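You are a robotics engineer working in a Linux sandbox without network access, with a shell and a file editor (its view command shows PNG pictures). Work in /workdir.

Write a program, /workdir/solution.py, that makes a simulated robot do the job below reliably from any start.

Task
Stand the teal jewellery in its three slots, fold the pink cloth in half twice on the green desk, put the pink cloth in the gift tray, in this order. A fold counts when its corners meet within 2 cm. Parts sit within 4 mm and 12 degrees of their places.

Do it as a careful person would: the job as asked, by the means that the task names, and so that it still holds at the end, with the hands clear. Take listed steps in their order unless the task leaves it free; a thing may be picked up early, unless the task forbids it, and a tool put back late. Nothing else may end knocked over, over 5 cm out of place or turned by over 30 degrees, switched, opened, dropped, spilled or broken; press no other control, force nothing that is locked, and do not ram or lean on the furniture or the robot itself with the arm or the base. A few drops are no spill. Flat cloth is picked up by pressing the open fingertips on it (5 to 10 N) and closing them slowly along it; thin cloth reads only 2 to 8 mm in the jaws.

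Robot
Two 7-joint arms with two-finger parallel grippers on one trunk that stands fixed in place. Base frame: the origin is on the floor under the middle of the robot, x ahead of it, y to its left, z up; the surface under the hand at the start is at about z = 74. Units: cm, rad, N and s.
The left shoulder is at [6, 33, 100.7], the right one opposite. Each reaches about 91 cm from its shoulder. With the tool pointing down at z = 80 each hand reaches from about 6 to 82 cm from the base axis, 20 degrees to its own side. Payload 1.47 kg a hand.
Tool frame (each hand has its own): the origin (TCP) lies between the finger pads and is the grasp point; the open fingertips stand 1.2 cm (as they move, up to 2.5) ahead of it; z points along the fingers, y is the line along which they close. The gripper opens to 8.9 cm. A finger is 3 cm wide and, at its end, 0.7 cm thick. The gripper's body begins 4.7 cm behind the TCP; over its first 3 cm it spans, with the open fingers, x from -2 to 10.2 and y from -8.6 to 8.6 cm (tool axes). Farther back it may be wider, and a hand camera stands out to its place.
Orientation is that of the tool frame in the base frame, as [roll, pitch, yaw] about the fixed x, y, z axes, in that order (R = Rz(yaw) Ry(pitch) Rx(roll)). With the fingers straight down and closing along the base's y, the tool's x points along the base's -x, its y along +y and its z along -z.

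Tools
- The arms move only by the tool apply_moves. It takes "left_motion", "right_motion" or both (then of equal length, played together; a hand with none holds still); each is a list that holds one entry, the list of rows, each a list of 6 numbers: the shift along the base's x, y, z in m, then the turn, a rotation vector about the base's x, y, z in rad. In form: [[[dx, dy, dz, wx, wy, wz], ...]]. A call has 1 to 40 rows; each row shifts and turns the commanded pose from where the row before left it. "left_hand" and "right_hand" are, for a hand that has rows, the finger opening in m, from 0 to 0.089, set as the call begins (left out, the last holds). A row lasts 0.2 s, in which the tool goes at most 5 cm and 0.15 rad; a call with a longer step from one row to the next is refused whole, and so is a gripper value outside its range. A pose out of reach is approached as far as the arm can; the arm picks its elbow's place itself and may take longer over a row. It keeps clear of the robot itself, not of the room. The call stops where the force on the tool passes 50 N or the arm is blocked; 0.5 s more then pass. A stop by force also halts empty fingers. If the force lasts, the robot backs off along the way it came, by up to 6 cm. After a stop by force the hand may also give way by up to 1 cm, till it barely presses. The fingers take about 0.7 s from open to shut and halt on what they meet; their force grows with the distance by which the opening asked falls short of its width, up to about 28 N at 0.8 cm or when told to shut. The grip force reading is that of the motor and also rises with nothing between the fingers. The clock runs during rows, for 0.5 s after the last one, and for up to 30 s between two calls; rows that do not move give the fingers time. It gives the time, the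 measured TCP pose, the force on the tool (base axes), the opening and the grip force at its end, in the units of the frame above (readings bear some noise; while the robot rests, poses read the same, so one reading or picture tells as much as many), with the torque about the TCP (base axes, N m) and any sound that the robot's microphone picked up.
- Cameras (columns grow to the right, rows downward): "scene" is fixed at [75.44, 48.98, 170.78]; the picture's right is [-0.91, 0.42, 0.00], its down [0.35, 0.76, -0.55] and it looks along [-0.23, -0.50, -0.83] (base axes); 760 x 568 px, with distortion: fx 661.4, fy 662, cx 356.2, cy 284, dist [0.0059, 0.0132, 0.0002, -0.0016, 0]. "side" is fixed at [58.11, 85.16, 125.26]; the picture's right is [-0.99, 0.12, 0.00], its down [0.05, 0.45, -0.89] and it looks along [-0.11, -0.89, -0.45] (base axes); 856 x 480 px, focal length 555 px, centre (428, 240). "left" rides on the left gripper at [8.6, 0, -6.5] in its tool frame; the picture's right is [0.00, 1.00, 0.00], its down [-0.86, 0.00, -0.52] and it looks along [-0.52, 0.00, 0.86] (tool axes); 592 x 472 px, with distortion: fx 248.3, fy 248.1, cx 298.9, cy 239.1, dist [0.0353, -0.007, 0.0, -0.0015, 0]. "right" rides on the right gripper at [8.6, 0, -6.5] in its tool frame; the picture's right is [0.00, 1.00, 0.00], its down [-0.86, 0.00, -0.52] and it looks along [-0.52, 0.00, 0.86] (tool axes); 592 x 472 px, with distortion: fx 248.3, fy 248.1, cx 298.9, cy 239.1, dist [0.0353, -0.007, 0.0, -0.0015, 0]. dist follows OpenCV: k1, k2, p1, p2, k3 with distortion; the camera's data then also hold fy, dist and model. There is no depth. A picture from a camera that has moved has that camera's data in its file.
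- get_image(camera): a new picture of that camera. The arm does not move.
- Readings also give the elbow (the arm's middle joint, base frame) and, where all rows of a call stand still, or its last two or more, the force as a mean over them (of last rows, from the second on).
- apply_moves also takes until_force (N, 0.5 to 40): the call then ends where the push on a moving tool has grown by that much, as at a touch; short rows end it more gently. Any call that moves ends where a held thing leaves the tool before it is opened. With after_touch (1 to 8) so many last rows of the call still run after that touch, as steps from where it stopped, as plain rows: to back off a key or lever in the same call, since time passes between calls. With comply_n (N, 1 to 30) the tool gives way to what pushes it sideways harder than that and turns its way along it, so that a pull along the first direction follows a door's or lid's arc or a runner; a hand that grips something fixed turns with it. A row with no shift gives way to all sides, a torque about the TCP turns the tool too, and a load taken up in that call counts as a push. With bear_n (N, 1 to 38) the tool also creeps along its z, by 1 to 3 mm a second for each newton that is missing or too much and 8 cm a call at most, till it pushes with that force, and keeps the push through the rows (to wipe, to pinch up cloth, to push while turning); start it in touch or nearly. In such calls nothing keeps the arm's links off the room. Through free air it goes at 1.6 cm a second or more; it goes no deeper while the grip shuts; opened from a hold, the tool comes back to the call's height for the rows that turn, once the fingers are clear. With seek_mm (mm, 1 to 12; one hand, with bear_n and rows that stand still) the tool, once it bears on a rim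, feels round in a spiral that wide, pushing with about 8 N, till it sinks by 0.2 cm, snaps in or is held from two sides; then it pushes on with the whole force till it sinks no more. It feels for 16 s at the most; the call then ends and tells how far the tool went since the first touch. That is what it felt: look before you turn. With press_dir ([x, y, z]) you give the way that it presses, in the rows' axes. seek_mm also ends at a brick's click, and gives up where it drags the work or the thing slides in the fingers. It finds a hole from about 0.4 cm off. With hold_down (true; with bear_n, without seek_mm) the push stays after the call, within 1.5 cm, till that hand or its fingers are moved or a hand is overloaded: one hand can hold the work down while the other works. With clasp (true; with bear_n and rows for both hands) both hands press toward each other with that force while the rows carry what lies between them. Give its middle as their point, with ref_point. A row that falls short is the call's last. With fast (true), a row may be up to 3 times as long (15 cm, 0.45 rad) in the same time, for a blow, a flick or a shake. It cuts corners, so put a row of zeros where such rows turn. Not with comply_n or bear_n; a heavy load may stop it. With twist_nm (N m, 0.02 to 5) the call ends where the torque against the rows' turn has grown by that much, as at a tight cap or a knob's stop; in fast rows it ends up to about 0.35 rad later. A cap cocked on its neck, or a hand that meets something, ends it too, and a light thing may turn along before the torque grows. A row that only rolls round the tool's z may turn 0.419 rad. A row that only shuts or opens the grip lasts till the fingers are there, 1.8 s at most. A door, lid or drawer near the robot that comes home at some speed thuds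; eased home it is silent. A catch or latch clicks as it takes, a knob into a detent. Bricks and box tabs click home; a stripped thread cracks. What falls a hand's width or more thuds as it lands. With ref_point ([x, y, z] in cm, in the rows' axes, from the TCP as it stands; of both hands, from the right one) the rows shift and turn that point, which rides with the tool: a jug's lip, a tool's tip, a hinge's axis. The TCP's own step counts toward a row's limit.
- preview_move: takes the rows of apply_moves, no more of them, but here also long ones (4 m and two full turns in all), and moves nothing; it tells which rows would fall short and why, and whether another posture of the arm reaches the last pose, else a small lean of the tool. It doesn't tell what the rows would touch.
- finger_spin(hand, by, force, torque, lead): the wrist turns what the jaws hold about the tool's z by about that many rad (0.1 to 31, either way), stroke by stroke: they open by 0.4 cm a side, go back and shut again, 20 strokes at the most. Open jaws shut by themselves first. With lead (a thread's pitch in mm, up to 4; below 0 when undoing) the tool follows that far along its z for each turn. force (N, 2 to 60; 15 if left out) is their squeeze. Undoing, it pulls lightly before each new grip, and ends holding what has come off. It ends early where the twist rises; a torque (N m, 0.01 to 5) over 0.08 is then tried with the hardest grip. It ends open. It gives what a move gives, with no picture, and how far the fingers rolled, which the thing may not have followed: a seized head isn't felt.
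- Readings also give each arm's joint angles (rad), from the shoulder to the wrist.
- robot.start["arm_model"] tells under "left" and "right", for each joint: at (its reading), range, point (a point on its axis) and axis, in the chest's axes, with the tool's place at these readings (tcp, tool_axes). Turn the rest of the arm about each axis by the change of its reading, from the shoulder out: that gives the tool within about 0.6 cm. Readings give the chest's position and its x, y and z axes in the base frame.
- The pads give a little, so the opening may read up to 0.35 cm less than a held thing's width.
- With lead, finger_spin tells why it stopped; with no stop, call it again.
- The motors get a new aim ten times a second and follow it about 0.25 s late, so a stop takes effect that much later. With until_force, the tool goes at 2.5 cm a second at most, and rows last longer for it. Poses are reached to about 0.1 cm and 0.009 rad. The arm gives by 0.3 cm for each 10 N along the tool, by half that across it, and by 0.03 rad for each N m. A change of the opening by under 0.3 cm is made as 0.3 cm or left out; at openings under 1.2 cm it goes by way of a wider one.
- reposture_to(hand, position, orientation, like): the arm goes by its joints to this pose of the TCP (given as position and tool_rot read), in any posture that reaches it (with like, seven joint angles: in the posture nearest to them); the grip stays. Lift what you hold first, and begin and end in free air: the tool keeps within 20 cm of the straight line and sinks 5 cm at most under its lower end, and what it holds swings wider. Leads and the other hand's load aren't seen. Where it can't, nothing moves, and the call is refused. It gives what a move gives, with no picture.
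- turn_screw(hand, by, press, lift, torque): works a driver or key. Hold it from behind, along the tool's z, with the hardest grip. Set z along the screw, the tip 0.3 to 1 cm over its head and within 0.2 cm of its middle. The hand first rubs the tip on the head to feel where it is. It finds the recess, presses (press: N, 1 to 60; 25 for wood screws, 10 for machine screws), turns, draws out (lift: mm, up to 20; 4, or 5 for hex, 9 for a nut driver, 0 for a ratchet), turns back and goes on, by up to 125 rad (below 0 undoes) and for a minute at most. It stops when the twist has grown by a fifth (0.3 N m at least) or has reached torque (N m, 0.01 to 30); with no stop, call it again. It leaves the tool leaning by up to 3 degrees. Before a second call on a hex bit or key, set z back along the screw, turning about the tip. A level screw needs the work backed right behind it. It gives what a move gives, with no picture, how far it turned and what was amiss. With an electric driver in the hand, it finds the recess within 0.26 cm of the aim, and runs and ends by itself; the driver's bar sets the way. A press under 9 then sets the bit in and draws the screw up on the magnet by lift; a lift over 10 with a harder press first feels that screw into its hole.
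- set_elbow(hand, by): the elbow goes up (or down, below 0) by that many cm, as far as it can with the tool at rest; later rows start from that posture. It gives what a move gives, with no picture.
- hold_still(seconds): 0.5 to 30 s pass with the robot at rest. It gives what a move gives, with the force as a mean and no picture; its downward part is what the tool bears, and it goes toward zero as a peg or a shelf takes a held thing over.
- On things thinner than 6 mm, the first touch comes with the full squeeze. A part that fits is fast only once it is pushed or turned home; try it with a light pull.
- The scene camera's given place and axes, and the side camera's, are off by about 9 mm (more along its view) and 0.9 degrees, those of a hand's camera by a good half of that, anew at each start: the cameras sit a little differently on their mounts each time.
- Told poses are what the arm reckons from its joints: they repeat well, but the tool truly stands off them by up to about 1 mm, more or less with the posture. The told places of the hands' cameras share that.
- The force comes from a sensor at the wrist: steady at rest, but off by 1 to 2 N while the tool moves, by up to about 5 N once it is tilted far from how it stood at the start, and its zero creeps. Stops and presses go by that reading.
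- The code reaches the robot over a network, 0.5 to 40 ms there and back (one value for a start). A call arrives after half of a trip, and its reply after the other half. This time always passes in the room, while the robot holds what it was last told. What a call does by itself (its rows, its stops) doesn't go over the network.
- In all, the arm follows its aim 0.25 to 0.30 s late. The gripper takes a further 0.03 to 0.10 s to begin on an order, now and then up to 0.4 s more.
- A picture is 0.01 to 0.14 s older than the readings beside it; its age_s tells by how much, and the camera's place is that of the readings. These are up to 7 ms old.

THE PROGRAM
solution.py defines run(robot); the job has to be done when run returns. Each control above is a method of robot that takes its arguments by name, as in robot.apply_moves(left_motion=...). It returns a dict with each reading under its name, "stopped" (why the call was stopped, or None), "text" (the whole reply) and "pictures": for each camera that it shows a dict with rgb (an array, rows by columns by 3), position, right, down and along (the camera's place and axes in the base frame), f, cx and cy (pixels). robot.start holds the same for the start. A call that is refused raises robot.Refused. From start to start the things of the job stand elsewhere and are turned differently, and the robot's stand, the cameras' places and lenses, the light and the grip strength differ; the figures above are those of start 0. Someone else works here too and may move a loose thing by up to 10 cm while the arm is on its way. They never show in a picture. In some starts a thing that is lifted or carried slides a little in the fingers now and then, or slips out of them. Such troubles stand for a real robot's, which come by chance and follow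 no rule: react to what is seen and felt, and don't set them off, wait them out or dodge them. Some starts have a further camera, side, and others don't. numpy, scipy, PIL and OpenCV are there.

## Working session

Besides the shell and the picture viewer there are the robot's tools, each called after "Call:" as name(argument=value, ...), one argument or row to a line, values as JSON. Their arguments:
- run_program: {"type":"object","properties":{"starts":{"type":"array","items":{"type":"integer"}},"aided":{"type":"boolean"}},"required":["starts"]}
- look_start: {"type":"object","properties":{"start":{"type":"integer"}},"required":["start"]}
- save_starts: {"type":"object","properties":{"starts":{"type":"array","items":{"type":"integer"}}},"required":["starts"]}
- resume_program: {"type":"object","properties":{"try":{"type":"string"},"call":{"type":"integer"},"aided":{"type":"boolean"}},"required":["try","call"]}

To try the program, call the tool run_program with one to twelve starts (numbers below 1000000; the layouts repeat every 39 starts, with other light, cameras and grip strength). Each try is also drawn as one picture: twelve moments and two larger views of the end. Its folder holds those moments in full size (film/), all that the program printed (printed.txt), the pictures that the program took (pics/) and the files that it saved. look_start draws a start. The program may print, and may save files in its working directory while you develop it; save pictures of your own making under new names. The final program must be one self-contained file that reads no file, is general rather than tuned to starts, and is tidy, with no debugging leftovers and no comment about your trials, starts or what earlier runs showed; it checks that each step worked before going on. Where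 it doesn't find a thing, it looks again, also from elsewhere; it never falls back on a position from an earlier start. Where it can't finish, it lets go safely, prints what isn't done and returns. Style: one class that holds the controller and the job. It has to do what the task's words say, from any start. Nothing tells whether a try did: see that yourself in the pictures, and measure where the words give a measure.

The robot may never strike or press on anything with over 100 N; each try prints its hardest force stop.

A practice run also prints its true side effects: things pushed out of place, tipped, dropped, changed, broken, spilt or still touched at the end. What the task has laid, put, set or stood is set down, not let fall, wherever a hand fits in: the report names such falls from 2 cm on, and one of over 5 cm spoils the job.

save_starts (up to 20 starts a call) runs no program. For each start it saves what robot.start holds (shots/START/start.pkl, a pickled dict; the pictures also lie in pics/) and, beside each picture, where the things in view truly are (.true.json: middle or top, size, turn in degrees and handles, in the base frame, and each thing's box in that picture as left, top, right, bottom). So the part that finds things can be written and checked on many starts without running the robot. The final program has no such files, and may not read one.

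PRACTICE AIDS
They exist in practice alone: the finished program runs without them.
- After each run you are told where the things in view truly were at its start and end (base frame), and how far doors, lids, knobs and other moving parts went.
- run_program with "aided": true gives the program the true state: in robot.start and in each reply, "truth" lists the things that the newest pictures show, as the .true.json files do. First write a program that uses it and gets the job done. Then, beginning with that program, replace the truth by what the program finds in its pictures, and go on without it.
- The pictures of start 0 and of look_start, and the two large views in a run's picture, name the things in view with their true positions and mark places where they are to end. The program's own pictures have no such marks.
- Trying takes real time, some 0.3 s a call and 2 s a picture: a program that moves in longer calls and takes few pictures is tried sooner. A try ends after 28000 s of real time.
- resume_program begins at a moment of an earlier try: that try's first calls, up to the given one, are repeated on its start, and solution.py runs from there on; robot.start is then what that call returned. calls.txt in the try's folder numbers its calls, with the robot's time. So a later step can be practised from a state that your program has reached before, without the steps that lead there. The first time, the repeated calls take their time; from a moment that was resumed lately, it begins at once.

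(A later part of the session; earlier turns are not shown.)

```bash
cd /workdir; cat dev/part_jewel.py
```

```text
    # ------------------------------------------------------- seeing the pieces

    def stand(self, name, pose=None):
        """Centre and axis of a piece on the rest."""
        pose = self.pose["rest"] if pose is None else pose
        return place(pose, PIECES[name]["stand"]), unit(pose[2] + np.pi / 2)

    def seat(self, name):
        """Centre and axis of a piece in its slot."""
        piece, pose = PIECES[name], self.pose["tray"]
        return place(pose, (piece["slot"], SLOT_Y, piece["stand"][2] + INSERT_Z - REST_Z)), unit(pose[2] + np.pi / 2)

    def others(self, name):
        """Name, centre and axis of the other pieces."""
        return [(other, *(self.seat if other in self.seated else self.stand)(other))
                for other in PIECES if other != name]

    def rims(self, view, name, centre, axis):
        """The two rims of a piece in the picture."""
        piece, angles = PIECES[name], np.linspace(0, 2 * np.pi, 48, endpoint=False)[:, None]
        first = np.cross(axis, [0.6, 0.48, 0.64])
        first /= np.linalg.norm(first)
        rim = centre + piece["radius"] * (np.cos(angles) * first + np.sin(angles) * np.cross(axis, first))
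        return self.project(view, np.r_[rim - axis * piece["width"] / 2, rim + axis * piece["width"] / 2])

    def silhouette(self, view, name, centre, axis):
        mask, pixels = np.zeros(view["teal"].shape, np.uint8), self.rims(view, name, centre, axis)
        if (pixels > -999).all():
            cv2.fillConvexPoly(mask, cv2.convexHull(np.int32(pixels * 16)), 1, shift=4)
        return mask > 0

    def likeness(self, view, name, centre, axis):
        """How much of the piece's silhouette is teal, less what is teal just outside it."""
        shape = self.silhouette(view, name, centre, axis)
        border = grow(shape, 5) & ~grow(shape, 1)
        return (view["teal"][shape].sum() - view["teal"][border].sum()) / (shape.sum() + 1)

    def teal_blobs(self, view, name):
        """The pixels of each teal patch that is not one of the other pieces."""
        teal = view["teal"].copy()
        for other in self.others(name):
            teal &= ~grow(self.silhouette(view, *other), 4)
        count, labels = cv2.connectedComponents(grow(teal, 4).astype(np.uint8))
        blobs = [np.argwhere(teal & (labels == label))[:, ::-1] for label in range(1, count)]
        return [blob for blob in blobs if len(blob) > 25]

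    def fit_piece(self, views, name, near, shape, starts):
        """Fit `shape`, a function from parameters to centre and axis, to the teal patch nearest to a point."""
        compass = np.array([unit(a)[:2] for a in np.arange(24) * np.pi / 12]).T
        extents = []
        for view in views:
            spot = self.project(view, near)
            blobs = [b for b in self.teal_blobs(view, name) if np.linalg.norm(b - spot, axis=1).min() < 90]
            if not blobs:
                return None
            extents.append((max(blobs, key=len) @ compass).max(0) + 0.7)

        def misfits(x):
            return np.concatenate([(self.rims(view, name, *shape(x)) @ compass).max(0) - extent
                                   for view, extent in zip(views, extents)])

        rough = [least_squares(misfits, start, loss="soft_l1", max_nfev=30).x for start in starts]
        best = min((least_squares(misfits, x, loss="cauchy", max_nfev=30) for x in rough), key=lambda fit: fit.cost)
        self.note("fit", name, best.x, np.median(np.abs(best.fun)))
        return best.x if np.median(np.abs(best.fun)) < 2 else None

    def offset_in_jaws(self, view, name, offset):
        """The held piece's centre in the tool frame: as it was taken, unless it is seen to have slid."""
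        position, axes = self.position("right"), self.axes("right")
        seen = self.fit_piece([view], name, position + axes @ offset,
                              lambda xz: (position + axes @ [xz[0], 0, xz[1]], axes[:, 1]), [offset[[0, 2]]])
        if seen is None or np.linalg.norm(seen - offset[[0, 2]]) < 0.45:
            return offset
        return np.array([seen[0], 0, seen[1]])

    def spot_stray(self, name, near):
        """Roughly where a piece lies that is neither held nor on the rest: looked for near a point, then all over."""
        desk = self.pose["desk"]
        target = at(near, DESK_Z)
        poses = [("right", self.viewpoint("right", target, bearing("right", target), 24))]
        poses += [(hand, self.overview(hand, desk[1] + y)) for hand, y in (("right", -8), ("right", -30), ("left", 22))]
        for hand, goal in poses:
            if hand == "left":
                self.go_home("right")
            self.travel({hand: goal}, width=OPEN)
            view = self.picture(hand)
            grid = self.from_above(view, desk[:2] - DESK_HALF, desk[:2] + DESK_HALF, 0.4, DESK_Z + 1.5)[0].reshape(-1, 3)
            pixels = self.project(view, grid)
            for blob in sorted(self.teal_blobs(view, name), key=len, reverse=True):
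                apart = np.linalg.norm(pixels - (blob.min(0) + blob.max(0)) / 2, axis=1)
                if apart.min() < 8:
                    return grid[np.argmin(apart)]
        raise RuntimeError(f"the {name} was not found")

    def find_stray(self, name, near):
        """Centre and axis of a stray piece, and the hand that looked at it."""
        def shape(x):
            return x[:3], np.cos(x[4]) * unit(x[3]) + np.sin(x[4]) * UP

        for _ in range(3):
            near = self.spot_stray(name, near)
            hand = "left" if spare_reach("left", at(near, 84), tool(0)) > 2 else "right"
            self.go_home("right" if hand == "left" else "left")
            views = []
            for facing in bearing(hand, near) + np.array([-1.0, 1.0]):
                self.travel({hand: self.viewpoint(hand, near, facing, 14)}, width=OPEN)
                views.append(self.picture(hand))
            starts = [np.r_[near, yaw, rise] for yaw in np.arange(4) * np.pi / 4 for rise in (0, 1.3)]
            found = self.fit_piece(views, name, near, shape, starts)
            if found is not None:
                centre, axis = shape(found)
                return centre, axis * np.copysign(1, axis[2]), hand
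        raise RuntimeError(f"how the {name} lies could not be made out")

    # ------------------------------------------------------- moving the pieces

    def holds(self, hand, width):
        return abs(self.opening(hand) - width + 0.1) < 0.3

    def take(self, hand, position, axes, width, opening):
        """Come down over a thing of that width, grip it and lift it a little; the pose it was gripped at, or None."""
        self.travel({hand: (position + 3.5 * UP, axes)}, width=opening)
        self.go(hand, (position, axes), step=0.5, until_force=3)
        gripped = self.position(hand), self.axes(hand)
        if self.arrived(hand, position, 0.45):
            self.grip([hand], max(width - 0.8, 0))
        self.shift(hand, 2.5 * UP, step=1.25)
        if self.holds(hand, width) and self.now[hand + "_gripper_force"] > 6:
            return gripped
        self.shift(hand, 6 * UP, width=opening)
        return None

    def face_pose(self, name, centre, facing, tilt):
        """The tool pose that takes a standing piece by its faces, no deeper than its slot will allow."""
        piece, axes = PIECES[name], tool(facing, tilt)
        clear = REST_Z + 0.45 - piece["stand"][2] + FINGER * np.sin(abs(tilt))
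        return centre - (TIP + max(piece["radius"] - 2, clear / np.cos(tilt))) * axes[:, 2], axes

    def plan_piece(self, name, *places):
        """The least tilt that reaches the piece at all places (centre, axis), their facings, and what it spares."""
        def best(centre, axis, tilt):
            return max((min(self.spare("right", *self.face_pose(name, centre, facing, tilt), opening, 3), 3),
                        np.cos(facing - bearing("right", centre)), facing)
                       for facing in heading(axis) + np.array([1, -1]) * np.pi / 2)

        opening, plans = PIECES[name]["width"] + 2.4, []
        for tilt in np.radians(np.arange(0, 21 if name == "ring" else 36, 5)):
            spares, _, facings = zip(*(best(*place_, tilt) for place_ in places))
            plans.append((tilt, facings, min(*spares, 1.0)))
        return max(plans, key=lambda plan: plan[2])

    def look_closely(self, thing, position, axes, back, height, **options):
        """Hover near a tool pose and refine the thing's pose; the picture, or None if the thing has moved."""
        hover = position - back * axes[:, 0] - height * axes[:, 2]
        self.travel({"right": (hover, axes)}, height=position[2] + 4, **options)
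        self.call("hold_still", seconds=0.5)
        view = self.picture("right")
        pose = self.fit(view, thing, self.pose[thing], (0.6, 0.3, 0.15))
        if pose is None:
            return None
        self.pose[thing] = pose
        return view

    def on_rest(self, name):
        """Look whether the piece stands on the rest, and where the rest is now."""
        for _ in range(3):
            tilt, facings, _ = self.plan_piece(name, self.stand(name), self.seat(name))
            pose = self.face_pose(name, self.stand(name)[0], facings[0], tilt)
            view = self.look_closely("rest", *pose, 1, 10, width=PIECES[name]["width"] + 2.4)
            if view is not None and self.likeness(view, name, *self.stand(name)) > 0.4:
                return True
            before = self.pose["rest"]
            self.locate("rest", "right")
            if view is not None and np.linalg.norm(self.pose["rest"] - before) < 0.5:
                break
        return False

    def take_by_faces(self, name, centre, axis):
        """Take a standing piece; its centre in the tool frame, or None."""
        tilt, facings, _ = self.plan_piece(name, (centre, axis), self.seat(name))
        width = PIECES[name]["width"]
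        position, axes = self.face_pose(name, centre, facings[0], tilt)
        opening = next((o for o in width + np.array([2.4, 1.4]) if self.headroom(name, position, axes, o) > 0), width + 0.7)
        gripped = self.take("right", position, axes, width, opening)
        return gripped and (centre - gripped[0]) @ gripped[1] * [1, 0, 1]

    def ground(self, name, points, margin=0.15):
        """The height of what stands on the desk within a margin of these points, apart from the named piece."""
        tray, heights = self.pose["tray"], np.full(len(points), DESK_Z)
        heights[gap_to_box(self.pose["rest"], REST_HALF, points) < margin] = REST_Z
        heights[gap_to_box(tray, TRAY_HALF, points) < margin] = RIM_Z
        inside = gap_to_box(tray, np.array(TRAY_HALF) - 0.4 - margin, points) == 0
        heights[inside] = np.where(unplace(tray, points[inside])[:, 1] > 6.15 - margin, INSERT_Z, COMPARTMENT[2])
        for other, centre, axis in self.others(name):
            radius, width = PIECES[other]["radius"], PIECES[other]["width"]
            heights[gap_to_box((*centre[:2], heading(axis)), (width / 2, radius), points) < margin] = centre[2] + radius
        return heights

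    def headroom(self, name, position, axes, opening):
        """How far the tips of the opened fingers stay above what stands round a piece."""
        tips = [(x, side * (opening / 2 + y), tip_at(opening))
                for x in np.linspace(-FINGER, FINGER, 9) for y in (0, 0.4, 0.8) for side in (-1, 1)]
        tips = position + np.array(tips) @ axes.T
        return (tips[:, 2] - self.ground(name, tips)).min()

    def take_across(self, hand, name, centre, axis):
        """Take a piece across its diameter, sticking out at the side; its centre in the tool frame, or None."""
        radius, width = PIECES[name]["radius"], PIECES[name]["width"]
        opening, options = min(2 * radius + 1.4, OPEN), []
        low = centre[2] - max(width / 2 - 0.15, 0.3 if axis[2] < 0.95 else 0)
        for facing in heading(axis) + np.radians(np.arange(0, 360, 10 if axis[2] > 0.95 else 180)):
            for tilt in np.radians([0, 15, 30]):
                axes = tool(facing, tilt)
                tips = at(centre + (1.1 if radius < FINGER else 0.5) * unit(facing), low + FINGER * np.sin(tilt) / 2)
                position = tips - tip_at(2 * radius) * axes[:, 2]
                spare = self.spare(hand, position, axes, opening, 4)
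                options.append((min(spare, 1), min(self.headroom(name, position, axes, opening), -0.1), -tilt,
                                np.cos(facing - bearing(hand, centre)), facing, position))
        _, _, tilt, _, facing, position = max(options, key=lambda option: option[:4])
        gripped = self.take(hand, position, tool(facing, -tilt), 2 * radius, opening)
        return gripped and (centre - gripped[0]) @ gripped[1] * [1, 0, 1]

    def set_down(self, hand, name):
        """Lay the held piece on a free part of the desk that both hands reach; where it was laid."""
        desk = self.pose["desk"]
        spots = np.mgrid[-20:-10:2.0, -20:35:2.0, 0:1].reshape(3, -1).T + at(desk, 82)
        room = np.minimum(gap_to_box(self.pose["tray"], TRAY_HALF, spots), gap_to_box(self.pose["rest"], REST_HALF, spots))
        spot = max(zip(spots, room), key=lambda s: min(s[1], *(spare_reach(h, s[0], tool(0)) + 3 for h in SIDE)))[0]
        self.travel({hand: (spot, tool(bearing(hand, spot)))}, height=86)
        self.go(hand, (at(spot, DESK_Z), None), step=0.5, until_force=2)
        self.grip([hand], min(self.opening(hand) + 1.5, OPEN))
        self.shift(hand, 9 * UP)
        return spot

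    def hand_over(self, name, offset):
        """Pass a piece that the left hand holds across to the right hand, by its faces; its centre there, or None."""
        radius, width = PIECES[name]["radius"], PIECES[name]["width"]
        middle = np.array([max(self.pose["desk"][0] - 11, 44), 0, 87.5])
        giving, taking = tool(np.pi / 2, -np.pi / 4), tool(0, np.pi / 4, np.pi / 2)
        taken = np.array([0, 0, TIP + max(radius - 2, 0.6)])
        self.travel({"right": (middle - taking @ (taken + [0, 0, 9]), taking)}, width=width + 2)
        self.travel({"left": (middle - giving @ offset, giving)})
        if self.holds("left", 2 * radius):
            goal = self.position("left") + self.axes("left") @ offset - taking @ taken
            self.go("right", (goal - 2 * taking[:, 2], taking))
            self.go("right", (goal, taking), step=0.3, until_force=3)
            self.grip(["right"], max(width - 0.8, 0))
        passed = self.holds("right", width)
        if passed:
            self.grip(["left"], min(2 * radius + 1.5, OPEN), rows=2)
        else:
            self.grip(["right"], width + 2)
        self.move({hand: [(self.position(hand) + [0, SIDE[hand] * 8, 1], None)] for hand in SIDE})
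        if self.holds("left", 2 * radius):
            self.go_home("right")
            self.set_down("left", name)
        self.go_home("left")
        return taken if passed else None

    def take_stray(self, name, near):
        """Get a stray piece into the right hand, by its faces; its centre in the tool frame, or None."""
        centre, axis, hand = self.find_stray(name, near)
        self.note("stray", name, centre, axis, hand)
        if axis[2] < 0.55:
            self.go_home("left")
            return self.take_by_faces(name, centre, axis)
        offset = self.take_across(hand, name, centre, axis)
        if offset is not None and hand == "left" and self.axes(hand)[:, 2] @ -axis > 0.97:
            return self.hand_over(name, offset)
        if offset is not None:
            self.set_down(hand, name)
        self.go_home("left")
        return None

    def insert(self, name, offset):
        """Stand the held piece in its slot, feeling for it sideways if it meets the edge."""
        piece, tilt = PIECES[name], np.arccos(min(-self.axes("right")[2, 2], 1))
        if tilt > np.radians(37) or self.plan_piece(name, self.seat(name))[0] > tilt:
            tilt = self.plan_piece(name, self.seat(name))[0]
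        for _ in range(3):
            centre, axis = self.seat(name)
            facing = max(heading(axis) + np.array([1, -1]) * np.pi / 2, key=lambda facing: (
                min(self.spare("right", centre - tool(facing, tilt) @ offset, tool(facing, tilt), piece["width"], 3), 3),
                np.cos(facing - bearing("right", centre))))
            view = self.look_closely("tray", centre - tool(facing, tilt) @ offset, tool(facing, tilt), 4, 8)
            if not self.holds("right", piece["width"]):
                return
            if view is None:
                self.locate("tray", "right")
                continue
            offset = self.offset_in_jaws(view, name, offset)
            centre, axis = self.seat(name)
            axes = tool(nearest_facing(axis, facing), tilt)
            home, depth = centre - axes @ offset, INSERT_Z - centre[2] + piece["radius"]
            self.go("right", (home + (depth + 3) * UP, axes), (home + (depth + 1) * UP, axes), step=3)
            for aside in np.array([0, 1, -1, 2, -2, 3, -3]) * 0.07:
                if not self.holds("right", piece["width"]):
                    return
                above = home + aside * axis + (depth + 0.5) * UP
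                self.go("right", (above, axes), step=0.5)
                self.go("right", (at(above, home[2] - 0.8), axes), step=0.25, until_force=5)
                self.note("touch", aside, self.position("right") - home, self.force("right"))
                if self.position("right")[2] < home[2] + 0.55 * depth:
                    self.grip(["right"], piece["width"] + 2)
                    self.shift("right", 4 * UP, step=2)
                    return
                self.shift("right", 0.5 * UP)
        raise RuntimeError(f"the {name} does not go into its slot")

    def in_slot(self, name):
        """Look whether the piece stands in its slot."""
        tilt, facings, _ = self.plan_piece(name, self.seat(name))
        for _ in range(2):
            view = self.look_closely("tray", *self.face_pose(name, self.seat(name)[0], facings[0], tilt), 4, 9)
            if view is not None:
                self.note("in slot", name, self.likeness(view, name, *self.seat(name)))
                return self.likeness(view, name, *self.seat(name)) > 0.55
            self.locate("tray", "right")
        return False

    def stand_piece(self, name):
        """Bring a piece from the rest to its slot, and from wherever it gets to if it slips."""
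        left_rest = False
        for _ in range(10):
            centre, axis = self.seat(name)
            pull = max(range(12), key=lambda pull: self.plan_piece(name, (centre - pull * unit(0), axis))[2])
            near = self.position("right") if left_rest else self.stand(name)[0]
            if pull and not left_rest:
                self.relocate("tray", self.pose["tray"] - [pull + 1, 0, 0], 0.1)
            if not left_rest and self.on_rest(name):
                offset = self.take_by_faces(name, *self.stand(name))
            else:
                offset, left_rest = self.take_stray(name, near), True
            if offset is not None:
                left_rest = True
                self.insert(name, offset)
                near = self.position("right")
                if np.linalg.norm((near - self.seat(name)[0])[:2]) < 7 and self.in_slot(name):
                    return self.seated.append(name)
        raise RuntimeError(f"the {name} could not be brought to its slot")

    def stand_jewellery(self):
        self.go_home("left")
        for name in PIECES:
            self.stand_piece(name)

    # --------------------------------------------------- making room on the desk

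    def plan_hold(self, name, goal):
        """The best hold for bringing a thing to a goal pose: a function from pose to tool pose, and what it spares."""
        def hold(point, facing, tilt):
            def tool_pose(pose):
                axes = tool(pose[2] + facing, tilt)
                return place(pose, point) + FINGER * np.sin(tilt) * UP - (TIP - 0.2) * axes[:, 2], axes

            return tool_pose, min(2.0, *(self.spare("right", *tool_pose(pose), min(thickness + 3.5, OPEN), 8)
                                         for pose in (self.pose[name], goal)))

        thickness, holds = HOLDS[name]
        return max((hold(point, facing, tilt) for tilt in np.radians([0, 10, 20, 30]) for point, facing in holds),
                   key=lambda option: option[1])

    def relocate(self, name, goal, lift):
        """Take hold of the rest or the tray and bring it to the goal pose, `lift` above the desk."""
        thickness = HOLDS[name][0]
        for _ in range(4):
            self.grip(["right"], min(thickness + 3.5, OPEN), rows=1)
            if self.look_closely(name, *self.plan_hold(name, goal)[0](self.pose[name]), 1, 12) is None:
                self.locate(name, "right")
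                continue
            tool_pose = self.plan_hold(name, goal)[0]
            (start, start_axes), (end, end_axes) = tool_pose(self.pose[name]), tool_pose(goal)
            self.travel({"right": (start + 3 * UP, start_axes)})
            if self.go("right", (start, start_axes), step=0.5, until_force=4):
                self.grip(["right"], max(thickness - 1, 0))
                self.go("right", (start + lift * UP, start_axes), (end + lift * UP, end_axes),
                        (end + min(lift, 0.8) * UP, end_axes), step=2.5 if lift > 0.5 else 0.7)
                self.go("right", (end - 0.4 * UP, end_axes), step=0.3, until_force=4)
                self.grip(["right"], min(thickness + 3.5, OPEN))
            self.shift("right", 8 * UP, step=2.5)
            self.pose[name] = goal
            self.locate(name, "right")
            error = self.pose[name] - goal
            self.note("relocated", name, error)
            if np.linalg.norm(error[:2]) < 1.5 and abs(np.sin(error[2])) < 0.15:
                return
        raise RuntimeError(f"the {name} could not be moved")

    def lift_between(self, start, goal):
        """How high the rest has to be carried on the straight way between two poses."""
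        body = [(x, y, 0) for x in (-10.5, -5, 0, 5, 10.5) for y in (-3, 3)]
        swept = np.array([place(pose, body) for pose in np.linspace(start, goal, 12)])
        if min(np.linalg.norm(swept - at(self.seat(name)[0], 0), axis=-1).min() for name in PIECES) < 9:
            return 10.0
        return 4.5 if gap_to_box(self.pose["tray"], TRAY_HALF, swept).min() < 1.5 else 1.5

    def park_rest(self):
        """Set the empty rest aside, so that the desk's left part is free for the cloth."""
        desk, tray, rest = (self.pose[name] for name in ("desk", "tray", "rest"))
        body = [(x, y, 0) for x in (-10.5, -5, 0, 5, 10.5) for y in (-3, 3)]
        options = []
        for yaw in rest[2] + np.radians(np.arange(-90, 91, 15)):
            centres = np.mgrid[-22:12:1.5, -42:10:1.5, 0:1].reshape(3, -1).T + at(desk, 0)
            points = centres[:, None] + place((0, 0, yaw), body)
            free = self.on_desk(points, 1).all(1) & (gap_to_box(tray, TRAY_HALF, points).min(1) > 3)
            free &= np.linalg.norm(centres - at(self.seat("bangle")[0], 0), axis=1) > 13
            for centre, reach_left in zip(centres[free], points[free, :, 1].max(1)):
                cost = 3 * max(reach_left - desk[1] + 5, 0) + np.linalg.norm(centre[:2] - rest[:2]) / 5
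                options.append((cost + abs(yaw - rest[2]), np.r_[centre[:2], yaw]))
        options = sorted(options, key=lambda option: option[0])[:300]
        options.sort(key=lambda option: option[0] + 1.5 * self.lift_between(rest, option[1]))
        for _, goal in options:
            if self.plan_hold("rest", goal)[1] > 1:
                self.origin["rest"] = rest
                return self.relocate("rest", goal, self.lift_between(rest, goal))
        raise RuntimeError("there is no room to set the rest aside")

    def put_back(self):
        goal = self.origin["rest"]
        self.relocate("rest", goal, self.lift_between(self.pose["rest"], goal))
```

```bash
cd /workdir; cat dev/part_cloth.py
```

```text
    # -------------------------------------------------------- seeing the cloth

    def bench(self):
        """The middle of the front edge of the desk's free part."""
        desk = self.pose["desk"]
        taken = max(place(self.pose[name], np.array([(-x, y, 0), (x, y, 0), (x, -y, 0), (-x, -y, 0)]))[:, 1].max()
                    for name, (x, y) in (("tray", TRAY_HALF), ("rest", REST_HALF)))
        return np.array([desk[0] - DESK_HALF[0], min(max(taken + 22, 0), desk[1] + DESK_HALF[1] - 17), DESK_Z])

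    def cloth_outline(self, views, z=DESK_Z + 0.2):
        """The outline of the cloth as all the views show it, as evenly spaced points going anticlockwise, or None."""
        desk, cell = self.pose["desk"], 0.125
        low, high = desk[:2] - DESK_HALF - 4, desk[:2] + DESK_HALF + 4
        pink, other = False, False
        for view in views:
            _, here, free = self.from_above(view, low, high, cell, z, "pink", "free")
            pink, other = pink | here & free, other | ~here & free
        contours = cv2.findContours(grow(grow(pink & ~other, 3), -3).astype(np.uint8), cv2.RETR_EXTERNAL,
                                    cv2.CHAIN_APPROX_NONE)[0]
        contour = max(contours, key=cv2.contourArea, default=None)
        if contour is None or cv2.contourArea(contour) * cell ** 2 < 30:
            return None
        points = gaussian_filter1d(low + contour[:, 0, ::-1] * cell, 1.5, axis=0, mode="wrap")
        way = np.r_[0, np.cumsum(np.linalg.norm(np.diff(points, axis=0), axis=1))]
        even = np.arange(0, way[-1], 0.2)
        return np.c_[np.interp(even, way, points[:, 0]), np.interp(even, way, points[:, 1]), np.full(len(even), z)]

    def look_at_cloth(self):
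        """The cloth's outline, looked for on the free part of the desk first."""
        bench = self.bench()
        for left, right in ((14, -14), (14, -40), (26, -55)):
            goals = {hand: (bench + [10, aside, 30], tool(0, np.radians(32))) for hand, aside in zip(SIDE, (left, right))}
            self.travel(goals, width=OPEN)
            for hand in SIDE:
                if self.twisted(hand):
                    self.unwind(hand, *goals[hand])
            outline = self.cloth_outline([self.picture(hand) for hand in SIDE])
            if outline is not None and outline[:, 1].mean() > bench[1] + right - 12:
                return outline
        raise RuntimeError("the cloth was not found")

    @staticmethod
    def tips(outline):
        """The points at which an outline juts out, each with its angle and the direction inward."""
        before, after = np.roll(outline, 14, 0) - outline, np.roll(outline, -14, 0) - outline
        angles = (heading(before.T) - heading(after.T)) % (2 * np.pi)
        sharpest = angles == minimum_filter1d(angles, 21, mode="wrap")
        return [dict(point=outline[i], angle=angles[i], inward=unit(heading(after[i]) + angles[i] / 2))
                for i in np.flatnonzero(sharpest & (angles < 2.4))]

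    @staticmethod
    def quadrangle(outline):
        """The corners at which the four sides of an outline would meet, anticlockwise from the near left one."""
        corners = np.c_[cv2.boxPoints(cv2.minAreaRect(np.float32(outline[:, :2]))), np.full(4, DESK_Z)]
        corners = corners[np.argsort((heading((corners - corners.mean(0)).T) - np.pi / 2) % (2 * np.pi))]
        for _ in range(2):
            lines = []
            for start, end in zip(corners, np.roll(corners, -1, 0)):
                along, inward, _ = unplace((*start[:2], heading(end - start)), outline).T
                length = np.linalg.norm(end - start)
                side = (abs(along - length / 2) < 0.4 * length) & (inward < np.ptp(inward) / 4)
                points = outline[side] if side.sum() > 5 else np.array([start, end])
                dx, dy, x, y = cv2.fitLine(np.float32(points[:, :2]), cv2.DIST_L12, 0, 0.01, 0.01).ravel()
                lines.append(np.cross([x, y, 1], [x + dx, y + dy, 1]))
            meetings = np.cross(np.roll(lines, 1, 0), lines)
            corners[:, :2] = meetings[:, :2] / meetings[:, 2:]
        return corners

    def neat(self, outline, folds):
        """Whether an outline is that of the cloth lying flat, folded so many times with its corners together."""
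        corners = self.quadrangle(outline)
        excess = np.linalg.norm(np.roll(corners, -1, 0) - corners, axis=1) - np.tile(FOLDED[folds], 2)
        blunt = np.linalg.norm(corners[:, None] - outline, axis=2).min(1)
        self.note("NEAT", folds, excess, blunt)
        return excess.min() > -1.8 and excess.max() < 1.3 and blunt.max() < 1.8

    # -------------------------------------------------------- holding the cloth

    def leaning(self, hand, point, facing, toward=None, wish=0, most=70):
        """The tool pose that brings the shut fingertips to a point, tilted as nearly as wished, and what it spares."""
        tilts = sorted(range(0, most + 1, 5), key=lambda tilt: abs(tilt - wish))
        poses = (tips_on(point, tool(facing, tilt, toward)) for tilt in np.radians(tilts))
        return max(((pose, min(self.spare(hand, *pose, 4), 2)) for pose in poses), key=lambda option: option[1])

    def unhindered(self, position, axes, opening):
        """Whether the hand, with its fingertips on the cloth, is over the desk and clear of what stands there."""
        tips = position + np.array([(x, y * opening / 2, TIP) for x in (-FINGER, FINGER) for y in (-1, 0, 1)]) @ axes.T
        body = position + hull(opening) @ axes.T
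        return (self.on_desk(tips, 0.3).all() and (tips[:, 2] - self.ground(None, tips, 1.3)).min() > -1
                and (body[:, 2] - self.ground(None, body, 3)).min() > 0.5)

    def plan_pinch(self, hand, point, facing):
        """A tool pose that pinches a point, facing as nearly as it can as wished, or None."""
        for aside in np.radians([0, 20, -20, 40, -40, 60, -60]):
            pose, spare = self.leaning(hand, at(point, self.ground(None, point[None])[0]), facing + aside, most=35)
            if spare > 1 and self.unhindered(*pose, 5):
                return pose
        return None

    def fingertips(self, hand):
        return self.position(hand) + TIP * self.axes(hand)[:, 2]

    def holding(self, hands=SIDE):
        return [hand for hand in hands if 0.11 < self.opening(hand) < 1.8]

    def press(self, poses, push):
        """Lower the fingertips onto the cloth and bear on it; the options that keep the push up."""
        self.move({hand: [(p + 0.2 * UP, axes)] for hand, (p, axes) in poses.items()}, step=0.5, until_force=3)
        pressing = dict(bear_n=push, press_dir=[0, 0, -1])
        self.grip(poses, None, **pressing)
        return pressing

    def hover(self, poses, height, **options):
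        """Bring the hands to a height above tool poses; true if they get there."""
        self.move({hand: [(p + height * UP, axes)] for hand, (p, axes) in poses.items()}, step=2.5, **options)
        return all(self.arrived(hand, p + height * UP, 0.8) for hand, (p, _) in poses.items())

    def pinch(self, poses, opening, push):
        """Press the open fingertips on the cloth, shut them along it and lift a little; the hands that hold it."""
        self.travel({hand: (p + 6 * UP, axes) for hand, (p, axes) in poses.items()}, width=opening)
        if self.hover(poses, 1.2):
            self.grip(poses, 0, rows=1, **self.press(poses, push))
        self.move({hand: [(at(self.position(hand), p[2] + 2.5), None)] for hand, (p, _) in poses.items()}, step=0.8)
        return self.holding(poses)

    def smooth_out(self, poses):
        """Set pinched cloth down and part the fingers and the hands along it, which draws its ridges flat."""
        self.hover(poses, 1.2)
        pressing = self.press(poses, 4)
        apart = (len(poses) - 1) * 2.4 * unit(np.pi / 2)
        self.move({hand: [(self.position(hand) + SIDE[hand] * apart, None)] for hand in poses},
                  step=0.5, width=5, **pressing)
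        self.move({hand: [(self.position(hand) + 7 * UP, None)] for hand in poses}, step=2.5)

    def carry(self, path, grips, **options):
        """Move the hands' middle through points, each hand at its (offset, facing); true if they keep the cloth.

        A leaning hand goes a little lower, since its pinch lifts the place from which the cloth hangs.
        """
        paths = {}
        for hand, (offset, facing) in grips.items():
            poses = (self.leaning(hand, point + offset, facing, bearing(hand, point + offset))[0] for point in path)
            paths[hand] = [(p - (p[2] > DESK_Z + 12) * 1.8 * axes[0, 2] * UP, axes) for p, axes in poses]
        self.move(paths, **options)
        return self.holding(grips) == list(grips)

    # ------------------------------------------------------ spreading the cloth

    def plan_pair(self, left, right):
        """Tool poses by which the two hands pinch two tips of the outline, or None."""
        line = unit(heading(left["point"] - right["point"]))
        facing = wrap(heading(line) - np.pi / 2)
        poses = {hand: self.plan_pinch(hand, tip["point"] + 2.7 * tip["inward"] - SIDE[hand] * 1.3 * line, facing)
                 for hand, tip in (("left", left), ("right", right))}
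        if abs(facing) > 1.9 or None in poses.values():
            return None
        hulls = [(p + hull(4.4) @ axes.T) @ line for p, axes in poses.values()]
        return poses if hulls[0].min() - hulls[1].max() > 1.5 else None

    def choose_pair(self, outline, held):
        """The tool poses for the two tips that are most likely the ends of one hem, or None."""
        options = []
        for left, right in permutations(self.tips(outline), 2):
            line = left["point"] - right["point"]
            length = np.linalg.norm(line)
            between = np.linspace(left["point"], right["point"], 20)
            score = np.mean(np.linalg.norm(between[:, None] - outline, axis=2).min(1) < 1) - abs(length - CLOTH) / 5
            score -= sum(abs(tip["angle"] - 1.65) for tip in (left, right)) / 1.5
            score += 0.1 * line[1] / length + 0.3 * (np.cross(line, outline.mean(0) - right["point"])[2] > 0)
            if len(held) == 2 and all(min(np.linalg.norm(tip["point"] - p) for p in held) < 6 for tip in (left, right)):
                score -= 2
            options.append((score, left, right))
        for score, *pair in sorted(options, key=lambda option: -option[0]):
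            poses = self.plan_pair(*pair)
            if poses:
                self.note("pair", score, *(np.r_[tip["point"][:2], tip["angle"]] for tip in pair))
                return poses
        return None

    def choose_spot(self, outline):
        """The tool pose for the tip that juts out farthest, or else for any spot within the outline."""
        middle = outline.mean(0)
        tips = sorted(self.tips(outline), key=lambda tip: 4 * tip["angle"] - np.linalg.norm(tip["point"] - middle))
        spots = [tip["point"] + 3.3 * tip["inward"] for tip in tips]
        spots += [middle + way * (point - middle) for way in (0.3, 0.6, 0.8) for point in outline[::15]]
        for spot in spots:
            for hand in sorted(SIDE, key=lambda hand: np.linalg.norm(spot - SHOULDER[hand])):
                pose = self.plan_pinch(hand, spot, bearing(hand, spot))
                if pose:
                    return {hand: pose}
        raise RuntimeError("the cloth is out of reach")

    def lay_out(self, grips, path, end):
        """Draw the hanging cloth along a path, then down to `end`, and smooth it out there."""
        ends = ({hand: self.plan_pinch(hand, end - back * unit(0) + offset, facing)
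                 for hand, (offset, facing) in grips.items()} for back in range(15))
        poses = next((poses for poses in ends if None not in poses.values()), None)
        if poses is None:
            raise RuntimeError("there is no room to spread the cloth")
        end = np.mean([at(p + TIP * axes[:, 2], DESK_Z) for p, axes in poses.values()], 0)
        if self.carry(path[:1], grips, step=2.5):
            self.call("hold_still", seconds=0.5)
            self.peek()
            if self.carry([*path[1:], end + 3 * unit(heading(path[-1] - end)) + 2.5 * UP], grips, step=2):
                self.smooth_out(poses)

    def spread_by_one(self, hand):
        """Let the cloth hang from one hand and lay it out across the free part of the desk."""
        bench, other = self.bench(), "left" if hand == "right" else "right"
        self.grip([other], 4, rows=1)
        self.travel({other: (HOME[other] + [0, 8 * SIDE[other], 0], tool(0))})
        start = at((min(bench[0] + 37, 78), bench[1] + 10 * SIDE[hand]), DESK_Z)
        end = at((max(bench[0] + 7, 33), bench[1] - 10 * SIDE[hand]), DESK_Z)
        grips = {hand: (0 * UP, swing_and_facing(self.axes(hand))[1])}
        if self.carry([at(self.fingertips(hand), DESK_Z + height) for height in (15, 40)], grips, step=3):
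            self.lay_out(grips, [start + 39 * UP, start + (end - start) / 4 + 32 * UP], end)

    def spread_by_two(self, middle):
        """Lift the cloth in both hands, pull it taut between them and lay it out.

        Cloth that trails behind the hands is drawn over the desk's front edge, which combs its hem straight.
        Cloth that trails beyond them is drawn toward the robot, gently enough for the hem to land unrolled.
        """
        left, right = (self.fingertips(hand) for hand in SIDE)
        turned = heading(left - right) - np.pi / 2
        facings = {hand: swing_and_facing(self.axes(hand))[1] - turned for hand in SIDE}

        def grips(span):
            return {hand: (SIDE[hand] * span / 2 * unit(np.pi / 2), facings[hand]) for hand in SIDE}

        bench, span = self.bench(), np.linalg.norm(left - right)
        if (middle - left) @ unit(turned) < 0:
            high, *path, end = bench + np.array([(10, 0, 31), (-1.5, 0, 28), (-1.5, 0, 13), (10, 0, 9), (33, 0, 0)])
        else:
            start, end = (at((x, bench[1]), DESK_Z) for x in (min(bench[0] + 41, 87), max(bench[0] + 4.5, 31)))
            high = bench + [25, 0, 31]
            path = start + np.array([(0, 0, 26), (0, 0, 23.3), (-8, 0, 21.4), (-15, 0, 19.5), (-21, 0, 15.5)])
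        self.move({hand: [(self.position(hand) + 8 * UP, None)] for hand in SIDE}, step=3)
        if len(self.holding()) == 2 and self.carry([high], grips(span - 1.5), step=3):
            if self.move({hand: [(self.position(hand) + grips(38 - span)[hand][0], None)] for hand in SIDE},
                         step=0.25, until_force=2.5):
                self.grip([min(SIDE, key=self.opening)], 4)
            span = (self.fingertips("left") - self.fingertips("right"))[1] - 1.0
            self.note("span", span, self.force("left"), self.force("right"))
        if len(self.holding()) == 2:
            self.lay_out(grips(span), path, end)

    def spread(self, outline, held):
        """Take the cloth by its likeliest corners and lay it out anew; where the hands let go of it."""
        poses = self.choose_pair(outline, held) or self.choose_spot(outline)
        self.go_home(*(hand for hand in SIDE if hand not in poses))
        hands = self.pinch(poses, 4.4, 7)
        for hand, (position, axes) in poses.items():
            if hand not in hands:
                self.pinch({hand: (position + 0.8 * unit(heading(outline.mean(0) - position)), axes)}, 5, 12)
        if len(self.holding(poses)) == 2:
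            self.spread_by_two(outline.mean(0))
        if len(self.holding(poses)) == 1:
            self.spread_by_one(*self.holding(poses))
        return [at(self.fingertips(hand), DESK_Z) for hand in poses]

    # -------------------------------------------------------- folding the cloth

    def plan_crease(self, hand, point, facing, opening):
        """The most upright tool pose that pinches a point with that facing, or None."""
        for tilt in np.radians(range(0, 31, 5)):
            for back in (0, np.pi):
                pose = tips_on(at(point, DESK_Z), tool(facing, tilt, facing + back))
                if self.spare(hand, *pose, opening) > 1.5 and self.unhindered(*pose, opening):
                    return pose
        return None

    def draw_down(self, paths, way, beyond):
        """Draw the hanging cloth down along tool paths, let go and brush its crease flat."""
        self.call("hold_still", seconds=0.5)
        self.peek()
        self.move(paths, step=1.8)
        self.peek()
        self.grip(paths, 2.3)
        self.move({hand: [(self.position(hand) + beyond * way + rise * UP, None) for rise in (0, 9)] for hand in paths},
                  step=1.8)

    def lay_doubled(self, grips, opening):
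        """Let the cloth hang doubled from its pinched crease and lay it so on the free part of the desk."""
        bench, hang, way = self.bench(), CLOTH / 2 + 0.7 - opening / 2, -unit(0)
        end = at((max(bench[0] + 7, 38), bench[1]), DESK_Z)
        run = min(end[0] + 28, bench[0] + 38, 80) - end[0]
        points = [end - left * way + height * UP for left, height in
                  ((run, hang + 2), (0.65 * run, hang - 1.5), (0.45 * run, hang - 5), (4, 2), (0, 1.2))]
        paths = {hand: [self.leaning(hand, point + offset, facing, 0, wish=30)[0] for point in points]
                 for hand, (offset, facing) in grips.items()}
        self.move({hand: [(at(self.position(hand), path[0][0][2]), None), path[0]] for hand, path in paths.items()}, step=2.5)
        self.draw_down(paths, way, opening / 2 + 2)

    def first_fold(self, corners):
        """Lift the cloth by the middles of its left and right hems and lay it down doubled; false if out of reach."""
        left, right = (corners[0] + corners[3]) / 2, (corners[1] + corners[2]) / 2
        line = unit(heading(left - right))
        poses = {hand: self.plan_crease(hand, point - SIDE[hand] * 2.3 * line, heading(SIDE[hand] * line), 4)
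                 for hand, point in (("left", left), ("right", right))}
        if None in poses.values():
            return False
        if len(self.pinch(poses, 4, 7)) == 2:
            span = np.linalg.norm(self.fingertips("left") - self.fingertips("right"))
            self.lay_doubled({hand: (SIDE[hand] * span / 2 * unit(np.pi / 2), SIDE[hand] * np.pi / 2) for hand in SIDE}, 4)
        return True

    def second_fold(self, corners):
        """Lift the strip by its middle and lay it down doubled; false if out of reach."""
        facing = heading(corners[2] + corners[3] - corners[0] - corners[1])
        for hand, other in (("right", "left"), ("left", "right")):
            pose = self.plan_crease(hand, corners.mean(0), facing, 8)
            if pose:
                self.go_home(other)
                if self.pinch({hand: pose}, 8, 14):
                    self.lay_doubled({hand: (-7 * unit(np.pi / 2), -SIDE[hand] * np.pi / 2)}, 8)
                return True
        return False

    def plan_packing(self, across):
        """The best way over the tray's side into the compartment for a tool that faces across it: merit, poses, way."""
        tray, plans = self.pose["tray"], []
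        for way in (tray[2], tray[2] + np.pi):
            points = [place(tray, COMPARTMENT) + gone * unit(way) + height * UP
                      for gone, height in ((-12, 15), (-12, 12), (-7, 10.8), (-3, 7), (1, 3), (4.3, 1))]
            poses, spares = zip(*(self.leaning("right", p, way + across, bearing("right", p)) for p in points))
            body = poses[-1][0] + 3 * unit(way) + hull(2.3) @ poses[-1][1].T
            clear = (body[:, 2] - self.ground(None, body, 3)).min()
            upright = sum(-axes[2, 2] for _, axes in poses)
            plans.append((min(*spares, clear) + upright - np.cos(way) / 20, poses, unit(way)))
        return max(plans, key=lambda plan: plan[0])

    def pack(self, corners):
        """Lift the folded cloth by its last crease and draw it into the compartment; false if out of reach."""
        crease = (corners[0] + corners[1]) / 2
        body = unit(heading(corners.mean(0) - crease))
        pinches = {across: self.plan_crease("right", crease + 2.2 * body, heading(-body) + across, 6)
                   for across in (np.pi / 2, -np.pi / 2)}
        across = max(filter(pinches.get, pinches), key=lambda across: self.plan_packing(across)[0], default=None)
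        if across is None:
            return False
        self.go_home("left")
        if self.pinch({"right": pinches[across]}, 6, 14):
            here = self.position("right")
            self.go("right", (here + 5 * body + 6 * UP, None), (at(here + 7 * body, DESK_Z + 24), None), step=2.5)
            _, poses, way = self.plan_packing(across)
            self.go("right", (at(poses[0][0], DESK_Z + 24), poses[0][1]), poses[0], step=2.5)
            self.note("tray seen", self.pose["tray"], self.fit(self.picture("right"), "tray", self.pose["tray"], share=0.3))
            self.draw_down({"right": poses[1:]}, way, 3)
        return True

    def packed(self):
        """Look whether the cloth lies folded in the tray's compartment."""
        self.grip(["right"], OPEN, rows=1)
        self.locate("tray", "right")
        target, views = place(self.pose["tray"], COMPARTMENT), []
        for facing in (-0.9, 0.9):
            self.travel({"right": self.viewpoint("right", target, bearing("right", target) + facing, 22)})
            views.append(self.picture("right"))
        outline = self.cloth_outline(views, COMPARTMENT[2] + 0.3)
        if outline is None:
            return False
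        inside = np.abs(unplace(self.pose["tray"], outline) - COMPARTMENT)[:, :2].max() < 10.1
        return self.neat(outline, 2) and inside

    def fold_and_pack(self):
        """Go from stage to stage, each time looking at the result, and start over where it is not neat."""
        folds, held = 0, []
        for _ in range(12):
            outline = self.look_at_cloth()
            folds = next((count for count in range(folds, -1, -1) if self.neat(outline, count)), None)
            if folds is None or not (self.first_fold, self.second_fold, self.pack)[folds](self.quadrangle(outline)):
                folds, held = 0, self.spread(outline, held)
            elif folds < 2:
                folds += 1
            elif self.packed():
                return
        raise RuntimeError("the cloth could not be folded neatly")
```

```bash
cd /workdir; cat dev/part_tail.py dev/part_debug.py dev/x1.py; cat dev/variants.json
```

```text
    # ------------------------------------------------------------------- job

    def run(self):
        try:
            self.survey()
            self.stand_jewellery()
            self.todo.pop(0)
            self.park_rest()
            self.put_back()
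        except (RuntimeError, self.robot.Refused) as trouble:
            print(f"Stopped: {trouble}. Not done: {'; '.join(self.todo)}.")
        self.go_home(*SIDE)


def run(robot):
    Job(robot).run()

import pickle, time, traceback
np.set_printoptions(precision=2, suppress=True, linewidth=200)
class Dev(Job):
    def __init__(self, robot):
        super().__init__(robot); self.n = 0; self.T = {}; self.calls = 0; self.t0 = time.time()
        self.f = open('log.txt', 'w', buffering=1); self.see(robot.start)
    def see(self, o):
        if o.get('truth'): self.T.update({t['name']: t for t in o['truth']})
    def note(self, *a):
        print(f"{self.now['clock']:6.1f} #{self.calls}", *[np.round(x, 2) if isinstance(x, (float, np.ndarray)) else x for x in a], file=self.f)
    def call(self, control, **k):
        o = super().call(control, **k); self.see(o); self.calls += 1
        hs = [h for h in SIDE if h + '_motion' in k or k.get('hand') == h]
        for h in hs:
            print(f"   {self.now['clock']:6.1f} #{self.calls} {control[:5]} {h[0]} n{len(k.get(h + '_motion', [[]])[0])}", self.position(h), 'F', self.force(h), 'w', self.opening(h), self.now[h + '_gripper_force'],
                  'q', np.array(self.now[h + '_joint angles']), (o.get('stopped') or '')[:70], *[l[:110] for l in o['text'].split('\n') if 'reach' in l or 'sound' in l or 'heard' in l or 'short' in l], file=self.f)
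        return o
    def view(self, hand, shot):
        v = super().view(hand, shot); self.n += 1; v['n'] = self.n
        cv2.imwrite(f'p{self.n:03d}_{hand}.jpg', shot['rgb'][..., ::-1], [cv2.IMWRITE_JPEG_QUALITY, 92])
        state = {k: x for k, x in self.now.items() if k.startswith(('left_', 'right_', 'clock'))}
        pickle.dump(dict(shot, hand=hand, state=state, truth=dict(self.T), mount=dict(self.mount), pose=dict(self.pose), origin=dict(self.origin), calls=self.calls), open(f'p{self.n:03d}_{hand}.pkl', 'wb'))
        c = self.T.get('pink cloth')
        for nm in PIECES:
            t = self.T.get('teal resin ' + nm)
            if t and hand == 'right' and np.linalg.norm(np.array(t['centre']) - self.position(hand)) < 7: self.note('true offset', nm, (np.array(t['centre']) - self.position(hand)) @ self.axes(hand), t['tilt'])
        self.note('pic', self.n, hand, *([c['own_corners'], c['lies_open']] if c and self.cloth_log else []))
        return v
    cloth_log = False; k = 0; peeks = False
    def peek(self):
        self.note('peek', self.corners().round(1).tolist(), *[np.r_[self.fingertips(h), self.axes(h)[0, 2]] for h in self.holding()])
        if not self.peeks: return
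        cam = 'side' if 'side' in self.robot.start['pictures'] else 'scene'
        self.k += 1; cv2.imwrite(f'c{self.k:02d}_{cam}.jpg', self.call('get_image', camera=cam)['pictures'][cam]['rgb'][..., ::-1])
    @staticmethod
    def area(outline): return cv2.contourArea(np.float32(outline[:, :2]))
    def corners(self): return np.array(self.T['pink cloth']['own_corners']) if 'pink cloth' in self.T else np.zeros((0, 3))
    top = None; story = []
    def px(self, p): return int((self.top_c[1] + 25 - p[1]) * 8), int((self.top_c[0] + 25 - p[0]) * 8)
    def save_top(self): cv2.imwrite(self.top_f, self.top[..., ::-1])
    def cloth_outline(self, views, *a, **k):
        o = super().cloth_outline(views, *a, **k)
        c = self.top_c = np.array([self.pose['desk'][0], self.bench()[1] if o is None else o[:, 1].mean()])
        im = self.top = np.ascontiguousarray(self.from_above(views[0], c - 25, c + 25, 0.125, 74.2, 'rgb')[1][::-1, ::-1].clip(0, 255).astype(np.uint8))
        if o is not None:
            for p in o[::4]: cv2.circle(im, self.px(p), 0, (255, 255, 255), -1)
            for t in self.tips(o): cv2.circle(im, self.px(t['point']), 3, (255, 255, 0), 1)
            cv2.putText(im, f"{self.area(o) / CLOTH ** 2:.2f}", (330, 22), 0, 0.7, (255, 255, 255), 2)
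        for i, q in enumerate(self.corners()): cv2.circle(im, self.px(q), 2, (0, 0, 255), -1); cv2.putText(im, str(i), self.px(q), 0, 0.6, (0, 0, 255), 2)
        self.k += 1; self.top_f = f'c{self.k:02d}_top.jpg'; self.save_top()
        pickle.dump(dict(outline=o, corners=self.corners(), pose=dict(self.pose), pics=[v['n'] for v in views], calls=self.calls), open(self.top_f[:-3] + 'pkl', 'wb'))
        self.note('TOP', self.k, None if o is None else self.area(o) / CLOTH ** 2, self.corners().round(1).tolist(), self.gaps() if len(self.corners()) else '')
        self.story.append(None if o is None else round(self.area(o) / CLOTH ** 2, 2))
        return o
    def pinch(self, poses, opening, *a, **k):
        if self.top is not None:
            for h, (p, R) in poses.items():
                for sd in (-1, 1): cv2.line(self.top, *[self.px(p + R @ [x, sd * opening / 2, TIP]) for x in (-1.5, 1.5)], (0, 255, 0) if h == 'left' else (0, 255, 255), 2)
            self.save_top()
        r = super().pinch(poses, opening, *a, **k); self.note('PINCH', r, *[self.opening(h) for h in poses]); return r
    def restore(self, run):
        import glob
        P = pickle.load(open(sorted(glob.glob(f'/workdir/runs/{run}/p[0-9]*.pkl'))[-1], 'rb'))
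        self.mount, self.pose, self.origin = P['mount'], P['pose'], P['origin']
    def variant(self):
        import json
        V = json.load(open('/workdir/dev/variants.json')); json.dump(V[1:], open('/workdir/dev/variants.json', 'w')); return V[0]
    def gaps(self):
        C = self.corners()[:, :2]; return [round(float(np.linalg.norm(C[i] - C[k])), 1) for i, k in ((0, 1), (1, 2), (2, 3), (3, 0), (0, 2), (1, 3))]
    def quick_start(self):
        HOLDS['rest'] = (6.0, [((4, 0, 74.4), 0), ((7, 0, 74.4), np.pi)])
        self.survey(); self.go_home('left'); self.park_rest(); self.note('bench', self.bench())
    def calibrate(self, views):
        super().calibrate(views); self.note('mount', self.mount, self.pose)
def run(robot):
    job = Dev(robot)
    try: MAIN(job)
    except Exception: traceback.print_exc(file=job.f); print(traceback.format_exc()[-400:])
    job.note('real', time.time() - job.t0)
def MAIN(job): job.run()
def MAIN(j):
    j.quick_start()
    try: j.fold_and_pack()
    finally: print(j.story, j.gaps())
[]
```

```bash
cd /workdir; for r in runs/024_start*; do echo $r; grep -h "true offset\|touch" $r/log.txt | cut -c1-110 | head -14; done
```

```text
runs/024_start100
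  41.9 #25 true offset pendant [-0.01 -0.02  2.4 ] 90
  47.1 #28 touch 0.0 [ 0.04 -0.01 -0.04] [-0.2 -0.1  0.8]
  62.9 #41 true offset ring [ 0.02 -0.03  2.57] 91
  67.4 #44 touch 0.0 [ 0.05  0.06 -0.03] [0.1 0.1 0.2]
  84.7 #57 true offset bangle [-0.09 -0.03  4.22] 90
  90.0 #60 touch 0.0 [-0.05 -0.1  -0.06] [0.  0.4 0.5]
runs/024_start101
  42.3 #25 true offset pendant [ 0.01 -0.05  2.5 ] 90
  46.0 #28 touch 0.0 [-0.01  0.02  1.21] [ 0.1 -0.1  0. ]
  50.1 #31 touch 0.07 [-0.02  0.03  0.  ] [ 0.  -0.1  1.1]
  66.2 #44 true offset ring [-0.09 -0.03  2.49] 89
  70.0 #47 touch 0.0 [-0.02 -0.02  0.69] [-0.4  0.   0.1]
  73.5 #50 touch 0.07 [ 0.   -0.01 -0.  ] [ 0.  -0.3  0.7]
  90.9 #63 true offset bangle [-0.04 -0.05  4.34] 90
  95.9 #66 touch 0.0 [-0.09 -0.01 -0.01] [0.4 0.1 0.8]
runs/024_start102
  43.8 #25 true offset pendant [-0.07  0.06  2.39] 91
  49.2 #28 touch 0.0 [ 0.06  0.02 -0.04] [ 0.1 -0.1  0.3]
  68.5 #41 true offset ring [-0.14  0.08  2.42] 90
  73.0 #44 touch 0.0 [ 0.01 -0.01 -0.03] [ 0.  -0.3  0.3]
  93.0 #57 true offset bangle [0.04 0.06 4.21] 90
  96.8 #60 touch 0.0 [ 0.07 -0.01  1.57] [0.1 0.2 0.3]
 101.5 #63 touch 0.07 [ 0.    0.08 -0.02] [ 0.2 -0.6  0.3]
runs/024_start104
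  43.8 #25 true offset pendant [-0.25  0.05  2.52] 90
  48.8 #28 touch 0.0 [ 0.03  0.03 -0.03] [-0.1 -0.2  0.6]
  68.3 #41 true offset ring [-0.12  0.02  2.41] 89
  72.8 #44 touch 0.0 [ 0.09 -0.05 -0.04] [0.2 0.2 0.6]
  92.5 #57 true offset bangle [0.06 0.1  4.35] 90
  97.9 #60 touch 0.0 [ 0.01  0.05 -0.02] [ 0.1  0.  -0.1]
runs/024_start105
  44.8 #25 true offset pendant [-0.01 -0.01  2.49] 90
  49.5 #28 touch 0.0 [ 0.07 -0.02 -0.02] [-0.1  0.1  0.7]
  68.8 #41 true offset ring [-0.11  0.    2.39] 90
  73.1 #44 touch 0.0 [-0.03  0.   -0.06] [0.1 0.1 0.9]
  96.8 #60 touch 0.0 [-0.02 -0.05 -0.57] [-0.2  0.1 -0.1]
runs/024_start113
  42.9 #25 true offset pendant [ 0.   -0.05  2.4 ] 90
  47.9 #28 touch 0.0 [ 0.13  0.05 -0.09] [ 0.3 -0.4  0.7]
  66.7 #41 true offset ring [-0.05 -0.08  2.75] 90
  71.5 #44 touch 0.0 [ 0.04 -0.03 -0.04] [ 0.2 -0.1  0.5]
  90.6 #57 true offset bangle [ 0.   -0.04  4.18] 90
  96.2 #60 touch 0.0 [ 0.06  0.05 -0.07] [ 0.2 -0.5  0.4]
runs/024_start130
  43.0 #25 true offset pendant [-0.11 -0.06  2.45] 90
  47.6 #28 touch 0.0 [ 0.86 -0.09  3.2 ] [ 0.1 -0.4  1.6]
  52.7 #31 touch 0.07 [0.05 0.14 0.12] [ 0.1 -0.4  0.9]
  75.1 #47 touch 0.0 [ 0.    0.03 -0.46] [-0.8 -1.   2.8]
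  93.5 #60 true offset bangle [-0.34 -0.05  4.53] 90
  95.5 #62 true offset bangle [-0.32  0.01  4.58] 90
 100.3 #65 true offset bangle [-0.31 -0.01  4.52] 90
 105.4 #68 touch 0.0 [ 0.09 -0.02  0.39] [-0.8 -0.3  0.5]
runs/024_start131
  65.6 #38 true offset pendant [-0.2   0.05  3.47] 90
  70.2 #41 touch 0.0 [-0.02 -0.01  0.43] [0.2 0.3 0.5]
  91.3 #54 true offset ring [ 0.02 -0.05  2.39] 90
  96.3 #57 touch 0.0 [-0.   -0.04 -0.07] [0.3 0.1 0.7]
 121.3 #73 touch 0.0 [ 0.12  0.05 -0.57] [-0.1  0.1  0. ]
```

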